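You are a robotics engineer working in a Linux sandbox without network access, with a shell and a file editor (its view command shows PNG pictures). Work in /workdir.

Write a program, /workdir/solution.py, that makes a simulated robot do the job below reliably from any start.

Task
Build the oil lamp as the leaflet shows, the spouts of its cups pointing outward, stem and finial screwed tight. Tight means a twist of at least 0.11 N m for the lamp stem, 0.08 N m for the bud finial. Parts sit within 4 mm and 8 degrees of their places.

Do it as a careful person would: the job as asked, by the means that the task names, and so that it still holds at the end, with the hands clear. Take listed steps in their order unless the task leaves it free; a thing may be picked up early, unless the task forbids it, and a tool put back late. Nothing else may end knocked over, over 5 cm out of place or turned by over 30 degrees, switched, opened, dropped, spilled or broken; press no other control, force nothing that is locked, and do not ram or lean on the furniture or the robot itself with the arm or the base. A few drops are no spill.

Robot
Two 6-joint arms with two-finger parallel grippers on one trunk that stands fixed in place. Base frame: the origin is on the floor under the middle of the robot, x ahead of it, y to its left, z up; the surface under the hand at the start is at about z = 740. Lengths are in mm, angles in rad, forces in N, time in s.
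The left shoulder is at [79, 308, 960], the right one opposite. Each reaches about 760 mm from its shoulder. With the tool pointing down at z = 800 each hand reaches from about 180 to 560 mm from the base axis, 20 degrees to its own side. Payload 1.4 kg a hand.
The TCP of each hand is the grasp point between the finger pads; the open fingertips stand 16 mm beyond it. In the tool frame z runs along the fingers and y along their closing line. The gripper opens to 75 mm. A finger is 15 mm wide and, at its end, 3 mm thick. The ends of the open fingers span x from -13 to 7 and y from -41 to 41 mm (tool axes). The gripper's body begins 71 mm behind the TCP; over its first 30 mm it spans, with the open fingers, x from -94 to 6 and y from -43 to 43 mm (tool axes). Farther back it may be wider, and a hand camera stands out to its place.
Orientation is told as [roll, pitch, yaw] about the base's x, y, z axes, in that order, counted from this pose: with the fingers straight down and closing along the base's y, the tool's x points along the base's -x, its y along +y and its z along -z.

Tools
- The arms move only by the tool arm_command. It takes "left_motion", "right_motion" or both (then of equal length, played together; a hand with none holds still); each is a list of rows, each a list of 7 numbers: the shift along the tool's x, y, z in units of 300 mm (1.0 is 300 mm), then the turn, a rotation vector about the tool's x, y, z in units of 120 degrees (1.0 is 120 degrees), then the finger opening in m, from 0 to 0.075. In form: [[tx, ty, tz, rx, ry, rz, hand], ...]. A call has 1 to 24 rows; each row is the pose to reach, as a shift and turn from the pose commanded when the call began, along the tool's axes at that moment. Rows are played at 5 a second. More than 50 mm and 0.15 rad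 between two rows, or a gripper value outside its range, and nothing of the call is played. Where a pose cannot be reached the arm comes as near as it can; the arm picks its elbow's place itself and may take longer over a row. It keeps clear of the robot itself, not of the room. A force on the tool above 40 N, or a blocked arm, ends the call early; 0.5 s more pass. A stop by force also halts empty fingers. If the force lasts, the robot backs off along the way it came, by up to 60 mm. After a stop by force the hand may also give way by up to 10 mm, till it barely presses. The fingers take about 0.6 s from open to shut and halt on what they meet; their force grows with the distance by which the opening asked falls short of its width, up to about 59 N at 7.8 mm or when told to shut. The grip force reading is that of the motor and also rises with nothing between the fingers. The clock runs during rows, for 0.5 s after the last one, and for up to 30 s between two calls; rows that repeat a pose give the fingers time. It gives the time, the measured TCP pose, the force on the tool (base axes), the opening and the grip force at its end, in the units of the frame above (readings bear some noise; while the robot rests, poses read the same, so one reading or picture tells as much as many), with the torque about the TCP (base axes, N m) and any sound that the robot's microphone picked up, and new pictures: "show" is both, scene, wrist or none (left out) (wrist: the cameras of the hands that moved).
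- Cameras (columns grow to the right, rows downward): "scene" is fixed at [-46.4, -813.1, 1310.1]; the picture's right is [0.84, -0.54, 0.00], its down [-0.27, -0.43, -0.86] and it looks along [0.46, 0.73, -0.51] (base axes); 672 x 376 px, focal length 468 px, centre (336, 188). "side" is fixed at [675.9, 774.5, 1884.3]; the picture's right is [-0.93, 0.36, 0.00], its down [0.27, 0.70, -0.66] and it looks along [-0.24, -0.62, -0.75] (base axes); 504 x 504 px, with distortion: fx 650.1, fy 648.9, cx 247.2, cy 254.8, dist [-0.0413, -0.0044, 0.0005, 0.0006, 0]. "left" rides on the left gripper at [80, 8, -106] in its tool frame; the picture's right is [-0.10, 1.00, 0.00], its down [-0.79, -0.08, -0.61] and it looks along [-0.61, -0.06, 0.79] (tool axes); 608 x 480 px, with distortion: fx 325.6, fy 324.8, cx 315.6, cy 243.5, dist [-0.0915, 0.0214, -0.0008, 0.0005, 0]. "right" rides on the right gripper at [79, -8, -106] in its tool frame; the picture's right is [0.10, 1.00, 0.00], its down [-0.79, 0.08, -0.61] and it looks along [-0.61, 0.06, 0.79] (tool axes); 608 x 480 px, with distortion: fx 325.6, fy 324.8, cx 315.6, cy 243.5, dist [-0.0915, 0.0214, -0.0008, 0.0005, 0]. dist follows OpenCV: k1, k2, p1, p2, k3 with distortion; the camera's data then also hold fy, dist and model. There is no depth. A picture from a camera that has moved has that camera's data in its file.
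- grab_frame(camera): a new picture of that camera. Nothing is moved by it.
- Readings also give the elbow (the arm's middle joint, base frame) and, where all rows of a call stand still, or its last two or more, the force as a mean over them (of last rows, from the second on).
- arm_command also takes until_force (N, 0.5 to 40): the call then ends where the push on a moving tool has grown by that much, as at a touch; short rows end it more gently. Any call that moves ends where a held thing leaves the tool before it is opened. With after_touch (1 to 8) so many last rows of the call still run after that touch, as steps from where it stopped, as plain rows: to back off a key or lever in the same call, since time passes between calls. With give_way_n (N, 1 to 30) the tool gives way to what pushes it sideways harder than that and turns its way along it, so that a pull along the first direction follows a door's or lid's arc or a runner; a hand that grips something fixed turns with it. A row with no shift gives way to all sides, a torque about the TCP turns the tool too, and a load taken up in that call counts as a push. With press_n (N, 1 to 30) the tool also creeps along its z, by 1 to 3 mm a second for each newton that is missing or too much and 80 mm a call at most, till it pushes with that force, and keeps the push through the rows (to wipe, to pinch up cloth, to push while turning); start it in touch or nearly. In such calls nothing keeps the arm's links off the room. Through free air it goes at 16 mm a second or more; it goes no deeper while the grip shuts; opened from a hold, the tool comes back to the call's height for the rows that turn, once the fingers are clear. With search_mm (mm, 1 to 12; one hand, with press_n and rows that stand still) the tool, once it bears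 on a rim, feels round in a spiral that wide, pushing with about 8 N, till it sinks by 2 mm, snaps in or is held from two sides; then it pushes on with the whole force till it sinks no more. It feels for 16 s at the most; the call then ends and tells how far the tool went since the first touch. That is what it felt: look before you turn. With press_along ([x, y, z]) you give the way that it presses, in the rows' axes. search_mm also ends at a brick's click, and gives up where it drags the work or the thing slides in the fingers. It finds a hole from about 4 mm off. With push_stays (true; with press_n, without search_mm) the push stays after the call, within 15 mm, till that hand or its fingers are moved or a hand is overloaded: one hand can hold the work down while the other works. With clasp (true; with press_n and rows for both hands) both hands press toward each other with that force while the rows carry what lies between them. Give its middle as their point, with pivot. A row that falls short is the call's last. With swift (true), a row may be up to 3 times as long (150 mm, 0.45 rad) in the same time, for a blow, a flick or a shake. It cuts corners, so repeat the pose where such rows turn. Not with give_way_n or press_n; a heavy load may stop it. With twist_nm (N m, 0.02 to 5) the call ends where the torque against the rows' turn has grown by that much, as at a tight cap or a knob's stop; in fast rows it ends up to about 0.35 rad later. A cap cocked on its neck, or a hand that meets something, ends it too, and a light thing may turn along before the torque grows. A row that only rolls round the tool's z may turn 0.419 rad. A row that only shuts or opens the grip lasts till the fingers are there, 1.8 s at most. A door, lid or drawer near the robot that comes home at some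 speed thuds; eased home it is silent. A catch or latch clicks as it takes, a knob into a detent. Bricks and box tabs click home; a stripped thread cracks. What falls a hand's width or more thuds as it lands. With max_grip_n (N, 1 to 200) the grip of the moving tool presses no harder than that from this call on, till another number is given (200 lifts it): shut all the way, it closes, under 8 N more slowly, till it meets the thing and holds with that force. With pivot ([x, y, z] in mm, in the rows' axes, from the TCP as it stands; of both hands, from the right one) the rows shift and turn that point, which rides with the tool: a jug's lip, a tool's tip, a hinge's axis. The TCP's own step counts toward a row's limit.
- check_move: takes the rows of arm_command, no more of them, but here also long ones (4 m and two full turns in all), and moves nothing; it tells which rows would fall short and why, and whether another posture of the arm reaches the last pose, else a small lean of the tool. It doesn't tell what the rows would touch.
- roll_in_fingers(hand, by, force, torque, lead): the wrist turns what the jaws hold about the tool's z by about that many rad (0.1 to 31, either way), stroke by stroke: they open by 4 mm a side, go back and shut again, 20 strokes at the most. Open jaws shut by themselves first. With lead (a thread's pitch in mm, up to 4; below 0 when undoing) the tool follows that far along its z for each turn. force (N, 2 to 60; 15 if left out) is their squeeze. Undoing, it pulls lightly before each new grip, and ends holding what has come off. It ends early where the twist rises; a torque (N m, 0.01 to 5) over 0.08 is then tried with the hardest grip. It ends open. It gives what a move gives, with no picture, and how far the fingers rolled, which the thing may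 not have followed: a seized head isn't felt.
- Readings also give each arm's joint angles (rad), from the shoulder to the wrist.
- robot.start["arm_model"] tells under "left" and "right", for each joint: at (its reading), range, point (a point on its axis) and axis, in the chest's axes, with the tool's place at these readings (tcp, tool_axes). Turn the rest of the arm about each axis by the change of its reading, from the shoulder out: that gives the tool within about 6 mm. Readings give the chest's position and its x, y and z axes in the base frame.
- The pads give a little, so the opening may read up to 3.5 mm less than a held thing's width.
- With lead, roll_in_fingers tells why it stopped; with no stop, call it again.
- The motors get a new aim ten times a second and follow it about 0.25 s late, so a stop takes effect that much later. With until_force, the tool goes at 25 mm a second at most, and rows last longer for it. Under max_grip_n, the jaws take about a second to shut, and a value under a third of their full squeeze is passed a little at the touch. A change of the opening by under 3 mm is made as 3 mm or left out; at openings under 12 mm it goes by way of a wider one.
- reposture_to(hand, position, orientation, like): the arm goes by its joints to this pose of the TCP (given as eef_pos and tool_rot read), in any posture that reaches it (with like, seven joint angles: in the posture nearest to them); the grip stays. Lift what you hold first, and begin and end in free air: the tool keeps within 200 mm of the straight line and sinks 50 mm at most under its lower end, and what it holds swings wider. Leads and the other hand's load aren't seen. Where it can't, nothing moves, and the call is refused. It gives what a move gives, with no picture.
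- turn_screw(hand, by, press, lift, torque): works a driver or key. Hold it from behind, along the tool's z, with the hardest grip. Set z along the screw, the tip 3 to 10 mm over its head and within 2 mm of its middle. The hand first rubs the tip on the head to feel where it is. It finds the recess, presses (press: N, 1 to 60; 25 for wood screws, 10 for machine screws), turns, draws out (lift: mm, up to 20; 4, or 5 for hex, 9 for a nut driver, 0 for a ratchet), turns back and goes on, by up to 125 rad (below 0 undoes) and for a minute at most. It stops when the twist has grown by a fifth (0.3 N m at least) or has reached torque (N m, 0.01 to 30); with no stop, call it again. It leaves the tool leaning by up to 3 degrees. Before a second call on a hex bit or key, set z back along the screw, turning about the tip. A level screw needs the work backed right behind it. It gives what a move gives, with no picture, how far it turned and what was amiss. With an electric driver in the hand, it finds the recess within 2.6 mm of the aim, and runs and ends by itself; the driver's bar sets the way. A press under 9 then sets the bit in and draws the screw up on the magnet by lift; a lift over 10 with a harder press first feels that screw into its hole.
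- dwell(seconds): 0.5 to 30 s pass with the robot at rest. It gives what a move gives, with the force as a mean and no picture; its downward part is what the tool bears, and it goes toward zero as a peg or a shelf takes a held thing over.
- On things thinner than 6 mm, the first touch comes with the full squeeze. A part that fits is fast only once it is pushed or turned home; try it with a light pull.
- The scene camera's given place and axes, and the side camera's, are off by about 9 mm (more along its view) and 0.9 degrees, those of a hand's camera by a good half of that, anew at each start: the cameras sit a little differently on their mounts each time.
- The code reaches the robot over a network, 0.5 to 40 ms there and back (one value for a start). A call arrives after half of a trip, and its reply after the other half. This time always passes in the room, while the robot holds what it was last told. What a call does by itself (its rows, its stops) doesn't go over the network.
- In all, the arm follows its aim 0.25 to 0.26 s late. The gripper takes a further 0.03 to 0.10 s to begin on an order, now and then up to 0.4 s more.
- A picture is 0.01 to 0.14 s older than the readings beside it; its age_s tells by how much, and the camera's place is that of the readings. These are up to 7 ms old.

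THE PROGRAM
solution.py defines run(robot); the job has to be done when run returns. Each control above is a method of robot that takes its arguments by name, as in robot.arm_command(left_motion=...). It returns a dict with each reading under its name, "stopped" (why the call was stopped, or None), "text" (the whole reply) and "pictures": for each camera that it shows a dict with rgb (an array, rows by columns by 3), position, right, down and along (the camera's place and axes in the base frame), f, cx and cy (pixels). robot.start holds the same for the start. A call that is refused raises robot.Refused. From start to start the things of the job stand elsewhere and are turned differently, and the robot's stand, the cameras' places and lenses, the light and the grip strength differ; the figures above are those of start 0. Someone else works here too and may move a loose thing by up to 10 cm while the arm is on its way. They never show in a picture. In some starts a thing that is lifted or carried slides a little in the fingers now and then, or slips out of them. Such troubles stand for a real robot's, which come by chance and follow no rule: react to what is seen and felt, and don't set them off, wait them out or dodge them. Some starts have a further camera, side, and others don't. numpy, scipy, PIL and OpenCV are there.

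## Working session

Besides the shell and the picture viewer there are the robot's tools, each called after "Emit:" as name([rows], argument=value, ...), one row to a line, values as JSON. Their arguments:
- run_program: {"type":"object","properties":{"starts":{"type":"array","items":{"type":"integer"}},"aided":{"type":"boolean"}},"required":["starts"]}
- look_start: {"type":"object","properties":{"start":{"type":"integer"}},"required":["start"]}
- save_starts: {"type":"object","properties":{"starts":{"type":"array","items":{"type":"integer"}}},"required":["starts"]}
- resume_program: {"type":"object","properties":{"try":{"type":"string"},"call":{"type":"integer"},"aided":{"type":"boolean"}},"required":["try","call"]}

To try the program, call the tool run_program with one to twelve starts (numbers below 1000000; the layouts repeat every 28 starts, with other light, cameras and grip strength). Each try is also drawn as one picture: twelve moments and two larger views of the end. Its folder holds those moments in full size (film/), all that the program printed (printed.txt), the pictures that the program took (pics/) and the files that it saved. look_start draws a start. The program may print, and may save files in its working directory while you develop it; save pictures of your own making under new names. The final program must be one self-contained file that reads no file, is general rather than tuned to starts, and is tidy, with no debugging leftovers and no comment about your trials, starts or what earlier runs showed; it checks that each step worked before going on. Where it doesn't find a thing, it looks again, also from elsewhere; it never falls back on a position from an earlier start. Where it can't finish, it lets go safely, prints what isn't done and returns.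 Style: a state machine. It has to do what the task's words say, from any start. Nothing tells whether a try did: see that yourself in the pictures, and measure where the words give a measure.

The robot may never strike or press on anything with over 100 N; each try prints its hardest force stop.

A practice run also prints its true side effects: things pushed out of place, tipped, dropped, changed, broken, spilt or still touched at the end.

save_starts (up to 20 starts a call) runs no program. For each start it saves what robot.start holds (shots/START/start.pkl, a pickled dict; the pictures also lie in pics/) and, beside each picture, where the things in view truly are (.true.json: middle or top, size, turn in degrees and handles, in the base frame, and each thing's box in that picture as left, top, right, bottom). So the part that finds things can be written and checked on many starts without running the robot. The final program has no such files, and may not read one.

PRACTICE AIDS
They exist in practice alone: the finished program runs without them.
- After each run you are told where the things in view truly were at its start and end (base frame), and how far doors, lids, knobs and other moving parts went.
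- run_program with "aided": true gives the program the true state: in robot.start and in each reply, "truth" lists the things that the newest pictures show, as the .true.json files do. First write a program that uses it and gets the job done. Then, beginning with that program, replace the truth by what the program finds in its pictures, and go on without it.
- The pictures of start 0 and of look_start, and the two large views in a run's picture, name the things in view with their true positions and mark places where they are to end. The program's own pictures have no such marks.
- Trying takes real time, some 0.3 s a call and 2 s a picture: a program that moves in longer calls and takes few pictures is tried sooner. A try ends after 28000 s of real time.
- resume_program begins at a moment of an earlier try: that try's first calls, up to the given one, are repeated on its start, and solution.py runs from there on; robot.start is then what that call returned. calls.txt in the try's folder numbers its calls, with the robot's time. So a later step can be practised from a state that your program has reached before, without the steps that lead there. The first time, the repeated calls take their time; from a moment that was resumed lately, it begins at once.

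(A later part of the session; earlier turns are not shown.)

```bash
cd /workdir && ls && wc -l src/*
```

```text
data
dev
mock
pics
runs
shots
solution.py
src
start0
sub.py
tmp
tools
   103 src/10_geometry.py
    14 src/15_dev.py
   113 src/20_mesh.py
    62 src/25_parts.py
   121 src/27_kinds.py
   231 src/30_vision.py
   300 src/40_hand.py
   185 src/50_bench.py
   389 src/55_looking.py
   241 src/60_handling.py
   270 src/70_fitting.py
   294 src/80_states.py
  2323 total
```

```bash
cd /workdir && cat src/40_hand.py
```

```text
# ---------------------------------------------------------------------------------------------
# One arm: kinematics, calibration and moves
# ---------------------------------------------------------------------------------------------

OPEN = 75.0
CAMERA_SEAT = np.array([79.45, 7.75, -105.45])
STIFFNESS = np.repeat([60e3, 10e3], 3)
FINE = np.array([np.inf, np.inf, np.inf, 0.0013, 0.0015, 0.008])


class Kinematics:
    """Forward and closed-form inverse kinematics of the six moving joints."""

    def __init__(self, model, chest):
        moving = np.flatnonzero(np.diff(model["range"])[:, 0] > 0)
        self.at, self.range = np.array(model["at"])[moving], np.array(model["range"])[moving]
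        self.points, self.axes = np.array(model["point"])[moving] + chest, unit(np.array(model["axis"])[moving])
        self.home = frame(Rotation.from_matrix(np.transpose(model["tool_axes"])).as_matrix(), model["tcp"] + chest)
        along = np.linalg.lstsq(np.c_[self.axes[4], -self.axes[5]], self.points[5] - self.points[4], rcond=None)[0]
        wrist = self.points[4] + along[0] * self.axes[4]
        self.wrist = apply(inv(self.home), wrist)
        self.offset = norm((self.points[1] - self.points[0])[:2])
        self.links = norm(np.diff(np.r_[self.points[1:4], [wrist]], axis=0))
        at_home = self.angles(self.home)[0]
        self.sense = np.sign(np.diag(wrap(self.angles(self.forward(self.at + 0.02 * np.eye(6)))[0] - at_home)))
        self.zero = self.at - self.sense * at_home

    def chain(self, joints):
        """How each link has moved from home."""
        moves = [np.eye(4)]
        for point, axis, angle in zip(self.points, self.axes, np.moveaxis(joints - self.at, -1, 0)):
            moves.append(moves[-1] @ turn(np.multiply.outer(angle, axis), point))
        return moves[1:]

    def forward(self, joints):
        return self.chain(joints)[-1] @ self.home

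    def jacobian(self, joints):
        """Small step of the tool, in its own frame, for each joint's turn."""
        return step_of(inv(self.forward(joints)) @ self.forward(joints + 1e-5 * np.eye(6))).T / 1e-5

    def weight(self, joints):
        """Rough torque of gravity on each joint, in N m."""
        moves = self.chain(joints)
        middles = [self.points[0], self.points[1:3].mean(0), self.points[2:4].mean(0), self.points[4], self.points[5],
                   apply(self.home, [-40, 0, -95])]
        masses = [0, 1.5, 1.0, 0.45, 0.4, 0.7]
        return np.stack([sum(np.cross(apply(moves[k], middles[k]) - apply(moves[j], self.points[j]),
                                      -9.81e-3 * masses[k] * Z) * (moves[j][..., :3, :3] @ self.axes[j])
                             for k in range(j, 6)).sum(-1) for j in range(6)], -1)

    def angles(self, tool):
        upper, fore, short = self.links
        wrist = apply(tool, self.wrist) - [*self.points[0, :2], self.points[1, 2]]
        azimuth = heading(wrist)
        out, side = toward(azimuth), toward(azimuth + np.pi / 2)
        pitch = np.arctan2(tool[..., 2, 2], (tool[..., :3, 2] * out).sum(-1))
        far = norm(wrist[..., :2]) - self.offset - short * np.cos(pitch)
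        high = wrist[..., 2] - short * np.sin(pitch)
        span = np.hypot(far, high)
        elbow = np.arccos(np.clip((span ** 2 - upper ** 2 - fore ** 2) / (2 * upper * fore), -1, 1))
        shoulder = np.arctan2(high, far) + np.arctan2(fore * np.sin(elbow), upper + fore * np.cos(elbow))
        top = np.multiply.outer(np.cos(pitch), Z) - np.sin(pitch)[..., None] * out
        roll = np.arctan2((top * tool[..., :3, 1]).sum(-1), -(top * tool[..., :3, 0]).sum(-1))
        swing = np.arcsin(np.clip((tool[..., :3, 2] * side).sum(-1), -1, 1))
        return np.stack([azimuth, shoulder, elbow, wrap(shoulder - elbow - pitch), swing, roll], -1), upper + fore - span

    def inverse(self, tool):
        """Joints for a tool pose, and how far they stay from their limits (below 0: out of reach)."""
        angles, slack = self.angles(tool)
        joints = self.zero + self.sense * angles
        room = np.minimum(joints - self.range[:, 0], self.range[:, 1] - joints).min(-1)
        return joints, np.minimum(room, slack / 100)


class Interrupted(Exception):
    """A step did not go as planned."""


class OutOfReach(Interrupted):
    """An arm could not get to a pose."""


class Resisted(Interrupted):
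    """A turn has met the twist at which it was to stop."""


class Hand:
    """An arm with its gripper and camera. Poses are true ones, as far as the calibration knows."""

    def __init__(self, robot, name):
        self.robot, self.name = robot, name
        self.kinematics = Kinematics(robot.start["arm_model"][name], np.array(robot.start["chest position"]))
        self.shoulder = self.kinematics.points[0] * [1, 1, 0]
        self.take(robot.start)
        tool, camera = self.kinematics.forward(self.joints), View(robot.start["pictures"][name]).given
        self.given_mount = frame((inv(tool) @ camera)[:3, :3], CAMERA_SEAT * [1, np.sign(self.shoulder[1]), 1])
        self.camera_bias = camera @ inv(tool @ self.given_mount)
        self.errors = np.zeros(16)
        self.lags = np.array([[-7, -21, -13, -10, -8, -9], [6, 14, 7, 8, 8, 9]]) / 1000
        self.taps = np.full((2, 6), 0.019)
        self.aim = self.joints
        self.synced = self.calibrated = False
        self.asked = OPEN
        self.part = self.held = self.width = self.match = None

    # Calibration: joint zeros (6), the camera's seat (6) and the sag of joints 2 to 5 (4).

    def deviation(self, joints, errors=None):
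        errors = self.errors if errors is None else errors
        return errors[:6] + np.r_[0, errors[12:], 0] * self.kinematics.weight(joints)

    def mount(self, errors=None):
        return self.given_mount @ nudge((self.errors if errors is None else errors)[6:12])

    def tool_at(self, joints, errors=None):
        return self.kinematics.forward(joints + self.deviation(joints, errors))

    def joints_for(self, tool):
        joints, room = self.kinematics.inverse(tool)
        joints = joints - self.deviation(joints)
        limits = self.kinematics.range
        return joints, np.minimum(room, np.minimum(joints - limits[:, 0], limits[:, 1] - joints).min(-1))

    def strain(self, tools):
        """Cost of tool poses near the joints' limits or the robot's stand; infinite beyond them."""
        room = self.joints_for(tools)[1]
        balls = apply(tools, [[0, 0, 0], [-20, 0, -45], [-44, 0, -90], [-44, 0, -166], [-44, 0, -230], [87, 0, -116]])
        over = np.stack([balls[..., 0], abs(balls[..., 1]), balls[..., 2]], -1) - [174, 435, 880]
        stand = norm(np.maximum(over, 0)) + np.minimum(over.max(-1), 0)
        shoulder = np.hypot(norm((balls - self.shoulder)[..., :2]), np.maximum(balls[..., 2] - 993, 0)) - 70
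        gap = (np.minimum(stand, shoulder) - [7, 35, 50, 24, 5, -8]).min(-1)
        cost = np.maximum(1 - room / 0.25, 0) ** 2 + 2 * np.maximum(1 - gap / 35, 0) ** 2
        return np.where((room > 0.03) & (gap > 0), cost, np.inf)

    # Readings

    def reading(self, what):
        return self.reply[f"{self.name}_{what}"]

    def take(self, reply):
        self.reply = reply
        axes = Rotation.from_euler("xyz", self.reading("tool_rot")).as_matrix()
        self.joints = self.kinematics.inverse(frame(axes, self.reading("eef_pos")) @ DOWN)[0]

    @property
    def tool(self):
        return self.tool_at(self.joints)

    def look(self):
        """A picture. As it is older than its readings, it counts only once the arm has come to rest."""
        for _ in range(6):
            time.sleep(0.15)
            before, view = self.tool, View(self.robot.grab_frame(camera=self.name)["pictures"][self.name])
            self.joints = self.kinematics.inverse(inv(self.camera_bias) @ view.given @ inv(self.given_mount))[0]
            if norm(step_of(inv(before) @ self.tool) * np.repeat([1, 200], 3)) < 1:
                break
            note("    moving", None, [], step_of(inv(before) @ self.tool))  #DEV
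        view.hand, view.joints, view.opening, view.last_row = self, self.joints, self.reading("opening"), 345
        self.locate(view)
        return view

    def locate(self, view):
        view.tool = self.tool_at(view.joints)
        view.pose = view.tool @ self.mount()
        view.blockers = [(finger_shape(view.opening), view.tool)]

    # Moves

    def command(self, steps, **options):
        """Plays small steps (n x 6) from the commanded pose."""
        rows = np.c_[steps / np.repeat([300, 120 * DEG], 3), np.full(len(steps), self.asked / 1000)]
        self.take(self.robot.arm_command(**{self.name + "_motion": rows.tolist()}, **options))
        short = [key for key in self.reply if "out of reach" in key]
        if self.reply["stopped"] or short:
            self.aim, self.synced = self.joints, False
            if not self.reply["stopped"]:
                return OutOfReach(short[0])
            resisted = "twist_nm" in options and any(word in self.reply["stopped"] for word in ("twist", "torque"))
            return (Resisted if resisted else Interrupted)(self.reply["stopped"])

    def sync(self):
        """Makes the commanded pose known again; needs free air."""
        if not self.synced:
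            self.aim, pose = self.joints, self.kinematics.forward(self.joints)
            self.take(self.robot.reposture_to(
                hand=self.name, position=pose[:3, 3].tolist(),
                orientation=Rotation.from_matrix((pose @ DOWN)[:3, :3]).as_euler("xyz").tolist(),
                like=list(self.reading("joint angles"))))
            self.synced = True

    def play(self, aims, hold=1, **options):
        """Leads the motors through these joint angles."""
        aims = np.r_[aims, np.tile(aims[-1], (hold, 1))]
        for first in range(0, len(aims), 24):
            part = aims[first:first + 24]
            steps = step_of(inv(self.kinematics.forward(self.aim)) @ self.kinematics.forward(part))
            trouble = self.command(steps, **options)
            if trouble:
                raise trouble
            self.aim = part[-1]

    def bearing(self, joints):
        """The aim at which the motors would hold these joint angles under the held part, were there no friction."""
        if not self.part:
            return joints
        middle = apply(self.held, self.part.kind.shape.centre)
        heights = apply(self.kinematics.forward(joints + 1e-5 * np.eye(7, 6)), middle)[:, 2]
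        return joints + self.part.kind.weight * (heights[:6] - heights[6]) / 1e-5 / STIFFNESS

    def follow(self, path, pace=40.0, hold=1, **options):
        """Runs along joint angles, with the aim ahead of each joint by what its friction takes."""
        path = np.r_[[self.joints], path]
        lead, aims = self.aim - self.bearing(self.joints), [self.aim]
        for before, after in zip(path, path[1:]):
            lead = np.clip(lead + 4 * (after - before), *self.lags)
            goal = np.clip(self.bearing(after) + lead, *(self.kinematics.range + [0.01, -0.01]).T)
            between = np.linspace(aims[-1], goal, 9)
            poses = self.kinematics.forward(between)
            steps = step_of(inv(poses[:-1]) @ poses[1:])
            count = 8 * max(norm(steps[:, :3]).max() / pace, norm(steps[:, 3:]).max() / 0.14)
            aims += list(np.linspace(aims[-1], goal, int(count) + 2)[1:])
        self.play(np.array(aims[1:]), hold, **options)
        with open("moves.pkl", "ab") as f: __import__("pickle").dump((self.name, path, np.array(aims), self.joints, hold, self.part and self.part.kind.name), f)  #DEV
        return lead

    def line(self, tool, pace=15.0, hold=1, touching=False):
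        """Moves the tool straight to a pose; in free air it learns how far the joints lag."""
        start, before = self.tool, self.joints
        step = step_of(inv(start) @ tool)
        count = int(max(norm(step[:3]) / pace, norm(step[3:]) / 0.12)) + 1
        joints, room = self.joints_for(start @ nudge(np.linspace(0, 1, count + 1)[1:, None] * step))
        if room.min() < -0.005:
            raise OutOfReach("out of reach")
        lead = self.follow(joints, 45.0, hold)
        if not touching:
            learnt = (self.lags == lead) & (abs(self.joints - before) > 0.008)
            self.lags += 0.4 * learnt * np.clip(self.aim - self.bearing(self.joints) - lead, -0.008, 0.008)

    def creep(self, step):
        """Turns the sticky wrist joints by a small step, with short taps whose strength it learns."""
        goal = self.joints + step
        for _ in range(9):
            before = self.joints
            off = (goal - before).clip(-0.05, 0.05) * (abs(goal - before) > FINE)
            if not off.any():
                break
            aim = np.r_[self.aim[:3], (self.bearing(before) + self.lags.mean(0))[3:]] + off
            way = (off > 0).astype(int), range(6)
            self.play(np.array([aim + np.sign(off) * (self.taps[way] + abs(off).clip(max=0.008)), aim]), 0)
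            share = np.divide(self.joints - before, off, out=np.ones(6), where=off != 0)
            self.lags += 0.004 * np.sign(off) * (share < 0.3) * (self.taps[way] > 0.027)
            self.taps[way] = np.clip(self.taps[way] + 0.0015 * (share < 0.3) - 0.002 * (share > 1.7), 0.006, 0.035)
            note("    tap", None, [], off[3:] * 1000, (self.joints - before)[3:] * 1000, self.taps[way][3:] * 1000)  #DEV

    def relax(self):
        """Stops pushing: aims each joint at the middle of the play that its friction gives it."""
        self.play((self.bearing(self.joints) + self.lags.mean(0))[None], 0)

    def grip(self, opening, **options):
        self.asked = float(np.clip(opening, 0, OPEN))
        self.command(np.zeros((2, 6)), **options)
        return self.reading("opening")


def calibrate(hands, sightings, fingers, places):
    """Fits the hands' errors and the base's places (x, y, turn) to what the cameras saw.

    A sighting is (hand, place's index, joints, base in the camera's frame, whitening matrix);
    fingers holds (hand, tool in the camera's frame, whitening matrix).
    """
    spread = np.r_[np.array([0.7, 1, 1, 1.2, 1, 3]) * DEG, 5, 5, 7, [0.5 * DEG] * 3, np.array([0.05, 0.1, 0.3, 0.3]) * DEG]
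    seen = [[np.array(column) for column in zip(*(s[1:] for s in sightings if s[0] is hand))] for hand in hands]

    def misfit(values):
        errors, spots = values[:16 * len(hands)].reshape(-1, 16) * spread, values[16 * len(hands):].reshape(-1, 3)
        bases = standing(spots)
        parts = [values[:16 * len(hands)], (spots - np.reshape(places, (-1, 3))).ravel() * 0.01]
        for hand, error, data in zip(hands, errors, seen):
            parts += [white @ step_of(inv(local) @ inv(hand.mount(error))) for who, local, white in fingers if who is hand]
            if data:
                index, joints, local, white = data
                off = step_of(inv(local) @ inv(hand.tool_at(joints, error) @ hand.mount(error)) @ bases[index])
                off = (white @ off[..., None])[..., 0]
                parts.append((off / (1 + (norm(off)[:, None] / 5) ** 2) ** 0.25).ravel())
        return np.concatenate(parts)

    start = np.r_[np.ravel([hand.errors / spread for hand in hands]), np.ravel(places)]
    values = least_squares(misfit, start, x_scale="jac", max_nfev=8).x
    for hand, errors in zip(hands, values[:16 * len(hands)].reshape(-1, 16)):
        hand.errors = errors * spread
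    return list(values[16 * len(hands):].reshape(-1, 3))


def whitening(information, slack):
    """Matrix that scales a fit's error to unit size, allowing for slack (modes) besides the picture's noise."""
    covariance = np.linalg.inv(information + 1e-6 * np.eye(6)) * 4 + slack @ slack.T
    return np.linalg.cholesky(np.linalg.inv(covariance)).T
```

```bash
cd /workdir && head -c 6000 runs/043_start93/out.txt; echo ....; grep -n "reposture" runs/043_start93/calls.txt | head -20; wc -l runs/043_start93/calls.txt
```

```text
0s STATE survey
1s fingers right 0.80 [-0.42 -1.76 7.26][-0.03 -0.12 0.49]
1s lamp?#0 0.75 370
1s fingers right 0.83 [-0.41 -1.81 7.25][-0.06 -0.13 0.5 ]
2s base#1 right 0.69 466 [-3.35 1.62 2.52][ 2.23 0.46 -0.08]
2s     moving [ 0.5 -0.71 -0.07][ 0.09 0.03 -0.27]
2s fingers right 0.76 [-0.51 -1.49 7.13][ 0.09 -0.09 0.53]
3s base#2 right 0.73 456 [1.55 0.91 0.81][ 0.12 -0.14 0.02]
3s     moving [0.46 0.97 0.12][-0.28 0.03 -0.17]
3s base#3 right 0.64 462 [ 0.79 -0.91 0.96][0.21 0.52 0.04]
4s base#4 right 0.72 372 [-0.28 -0.64 -2.51][ 0.03 0.27 -0.27]
4s     moving [ 0.28 -0.83 0.08][ 0.01 0.11 -0.18]
4s base#5 right 0.74 450 [-1.28 0.67 -0.77][-0.03 -0.13 0.09]
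5s     moving [ 1.06 -0.49 -0.33][ 0.05 0.25 -0.26]
5s base#6 right 0.67 458 [-1.65 -0.22 0.9 ][ 0.13 -0.03 0.23]
5s     moving [-0.36 -0.84 -0.15][ 0.08 -0.16 -0.25]
5s base#7 right 0.73 461 [0.17 1.04 1.67][ 0.28 -0.14 0.18]
5s errors right [-0.0, -0.06, 0.11, 0.64, 1.54, -1.99] [-0.59 -1.61 7.34][-0.04 -0.05 0.43] [0.01 0.01 0.27 0.03] [374.2   -4.13   0.07]
6s fingers left 0.61 [-0.4  4.99 -8.89][ 0.45 -0.91 -0.46]
6s base#8 left 0.53 443 [ 7.04 -16.33  6.84][-3.25 -3.57 0.72]
7s     moving [-1.2 -0.12 -0.07][ 0.06 -0.3  0.05]
7s fingers left 0.64 [-0.69 5.1 -8.68][ 0.58 -0.8 -0.51]
7s base#9 left 0.55 374 [ 1.13 -0.68 2.05][-0.68 -0.26 0.12]
8s     moving [ 0.01 -0.44 0.11][0.17 0.1 0.33]
8s fingers left 0.51 [ 0.44 5.74 -8.58][ 0.81 -1.19 -0.46]
8s base#10 left 0.61 396 [ 0.8 -0.42 0.66][-0.08 -0.36 -0.33]
9s     moving [-0.12 -1.79 -0.06][0.48 0.01 0.03]
9s fingers left 0.44 [-0.42 5.35 -9.18][ 0.5 -0.92 -0.62]
9s base#11 left 0.60 391 [1.44 0.75 0.35][-0.12 0.11 -0.25]
9s     moving [-0.21 0.68 -0.17][-0.22 0.  -0.27]
9s fingers left 0.51 [-0.2  5.5 -8.78][ 0.65 -0.96 -0.56]
9s base#12 left 0.59 401 [1.84 0.89 1.85][-0.14 -0.12 0.05]
10s fingers left 0.58 [-1.12 4.87 -8.85][ 0.44 -0.61 -0.39]
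10s base#13 left 0.59 392 [ 0.7 -0.86 1.59][ 0.07 -0.33 0.13]
11s     moving [ 0.44 -1.4 -0.59][0.53 0.14 0.1 ]
11s base#14 left 0.59 376 [-0.5  0.15 0.75][-0.02 -0.25 0.06]
11s errors left [-0.86, 0.68, -0.05, 3.78, -0.03, -0.12] [-1.04 4.76 -8.69][ 0.33 -0.62 -0.43] [-0.01  0.01  0.11  0.02] [365.35   4.47   1.65]
11s board [355.36  4.18 749. ][0.  0.  1.65] [630.53 -31.53 740. ][ 2.8  23.89 -13.16]
12s     moving [ 0.3 -0.47 -0.35][0.13 0.03 0.25]
12s board [355.36  4.18 749. ][0.  0.  1.65] [629.62 -31.79 740. ][ 2.8  23.89 -13.16]
12s rack#15 0.55 [-0.64 0.71 0.82][-0.17 -0.29 -0.65]
12s rack#16 0.00 [0. 0. 0.][0. 0. 0.]
12s rack#17 0.00 [0. 0. 0.][0. 0. 0.]
12s rack#18 0.00 [0. 0. 0.][0. 0. 0.]
12s rack#19 0.00 [0. 0. 0.][0. 0. 0.]
12s explored#20 left 161.71 4713.00 95 [4, 1, 1, 5, 1, 1]
12s     moving [ 0.46 -1.05 -0.41][0.04 0.08 0.02]
12s board [355.36  4.18 749. ][0.  0.  1.65] [629.24 -34.01 740. ][ 2.8  23.89 -13.16]
13s rack#21 0.00 [0. 0. 0.][0. 0. 0.]
13s rack#22 0.00 [0. 0. 0.][0. 0. 0.]
13s rack#23 0.00 [0. 0. 0.][0. 0. 0.]
13s part#24 stem 0.58 [464.77 -17.49 760.19] 94.11 -136.66 1384.84
14s retilt#25 cup 0.49 0.49 [ 470.76 -120.33  758.2 ] 1.55 134.00
14s part#26 cup 0.49 [ 470.39 -118.96  759.97] 0.83 -122.19 1419.95
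15s retilt#27 cup 0.37 0.38 [553.61 -22.31 753.94] 60.86 11.90
15s part#28 cup 0.37 [553.75 -22.02 753.44] 60.92 -18.32 582.56
15s explored#29 left 1276.24 3607.48 88 [4, 1, 0, 4, 1, 1]
15s     moving [ 0.37 -1.39 -0.25][0.33 0.08 0.07]
15s board [355.36  4.18 749. ][0.  0.  1.65] [629.24 -34.01 740. ][ 2.8  23.89 -13.16]
17s retilt#30 cup 0.54 0.55 [ 344.98 -342.83  765.63] 2.50 93.78
17s part#31 cup 0.54 [ 344.68 -344.38  763.25] 1.77 74.52 1360.60
17s part#32 finial 0.45 [ 253.94 -238.42  759.35] 90.77 -84.73 708.09
18s retilt#33 cup 0.44 0.44 [ 225.61 -387.58  752.69] 2.90 45.48
18s part#34 cup 0.44 [ 226.03 -387.08  753.21] 1.87 174.54 1389.89
18s explored#35 left 487.55 2841.48 74 [4, 1, 0, 2, 1, 0]
survey: it found no way there; nothing moved
18s STATE recover
19s STATE survey
survey: it found no way there; nothing moved
19s STATE recover
19s STATE survey
survey: it found no way there; nothing moved
19s STATE recover
19s STATE survey
survey: it found no way there; nothing moved
19s STATE recover
19s STATE survey
survey: it found no way there; nothing moved
19s STATE recover
19s STATE survey
survey: it found no way there; nothing moved
19s STATE recover
19s STATE survey
survey: it found no way there; nothing moved
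19s STATE recover
19s STATE survey
survey: it found no way there; nothing moved
19s STATE recover
19s STATE survey
survey: it found no way there; nothing moved
19s STATE recover
19s STATE survey
survey: it found no way there; nothing moved
19s STATE recover
19s STATE survey
survey: it found no way there; nothing moved
19s STATE recover
19s STATE survey
survey: it found no way there; nothing moved
19s STATE recover
19s STATE survey
survey: it found no way there; nothing moved
19s STATE give_up
Not done: 5 x arm not fitted; 1 x collar not fitted; 1 x stem not fitted; 5 x cup not fitted; 1 x dish not fitted; 1 x finial not fitted
REAL 71.41607022285461
....
1:1 0.8 s reposture_to
3:3 3.4 s reposture_to
53 runs/043_start93/calls.txt
```

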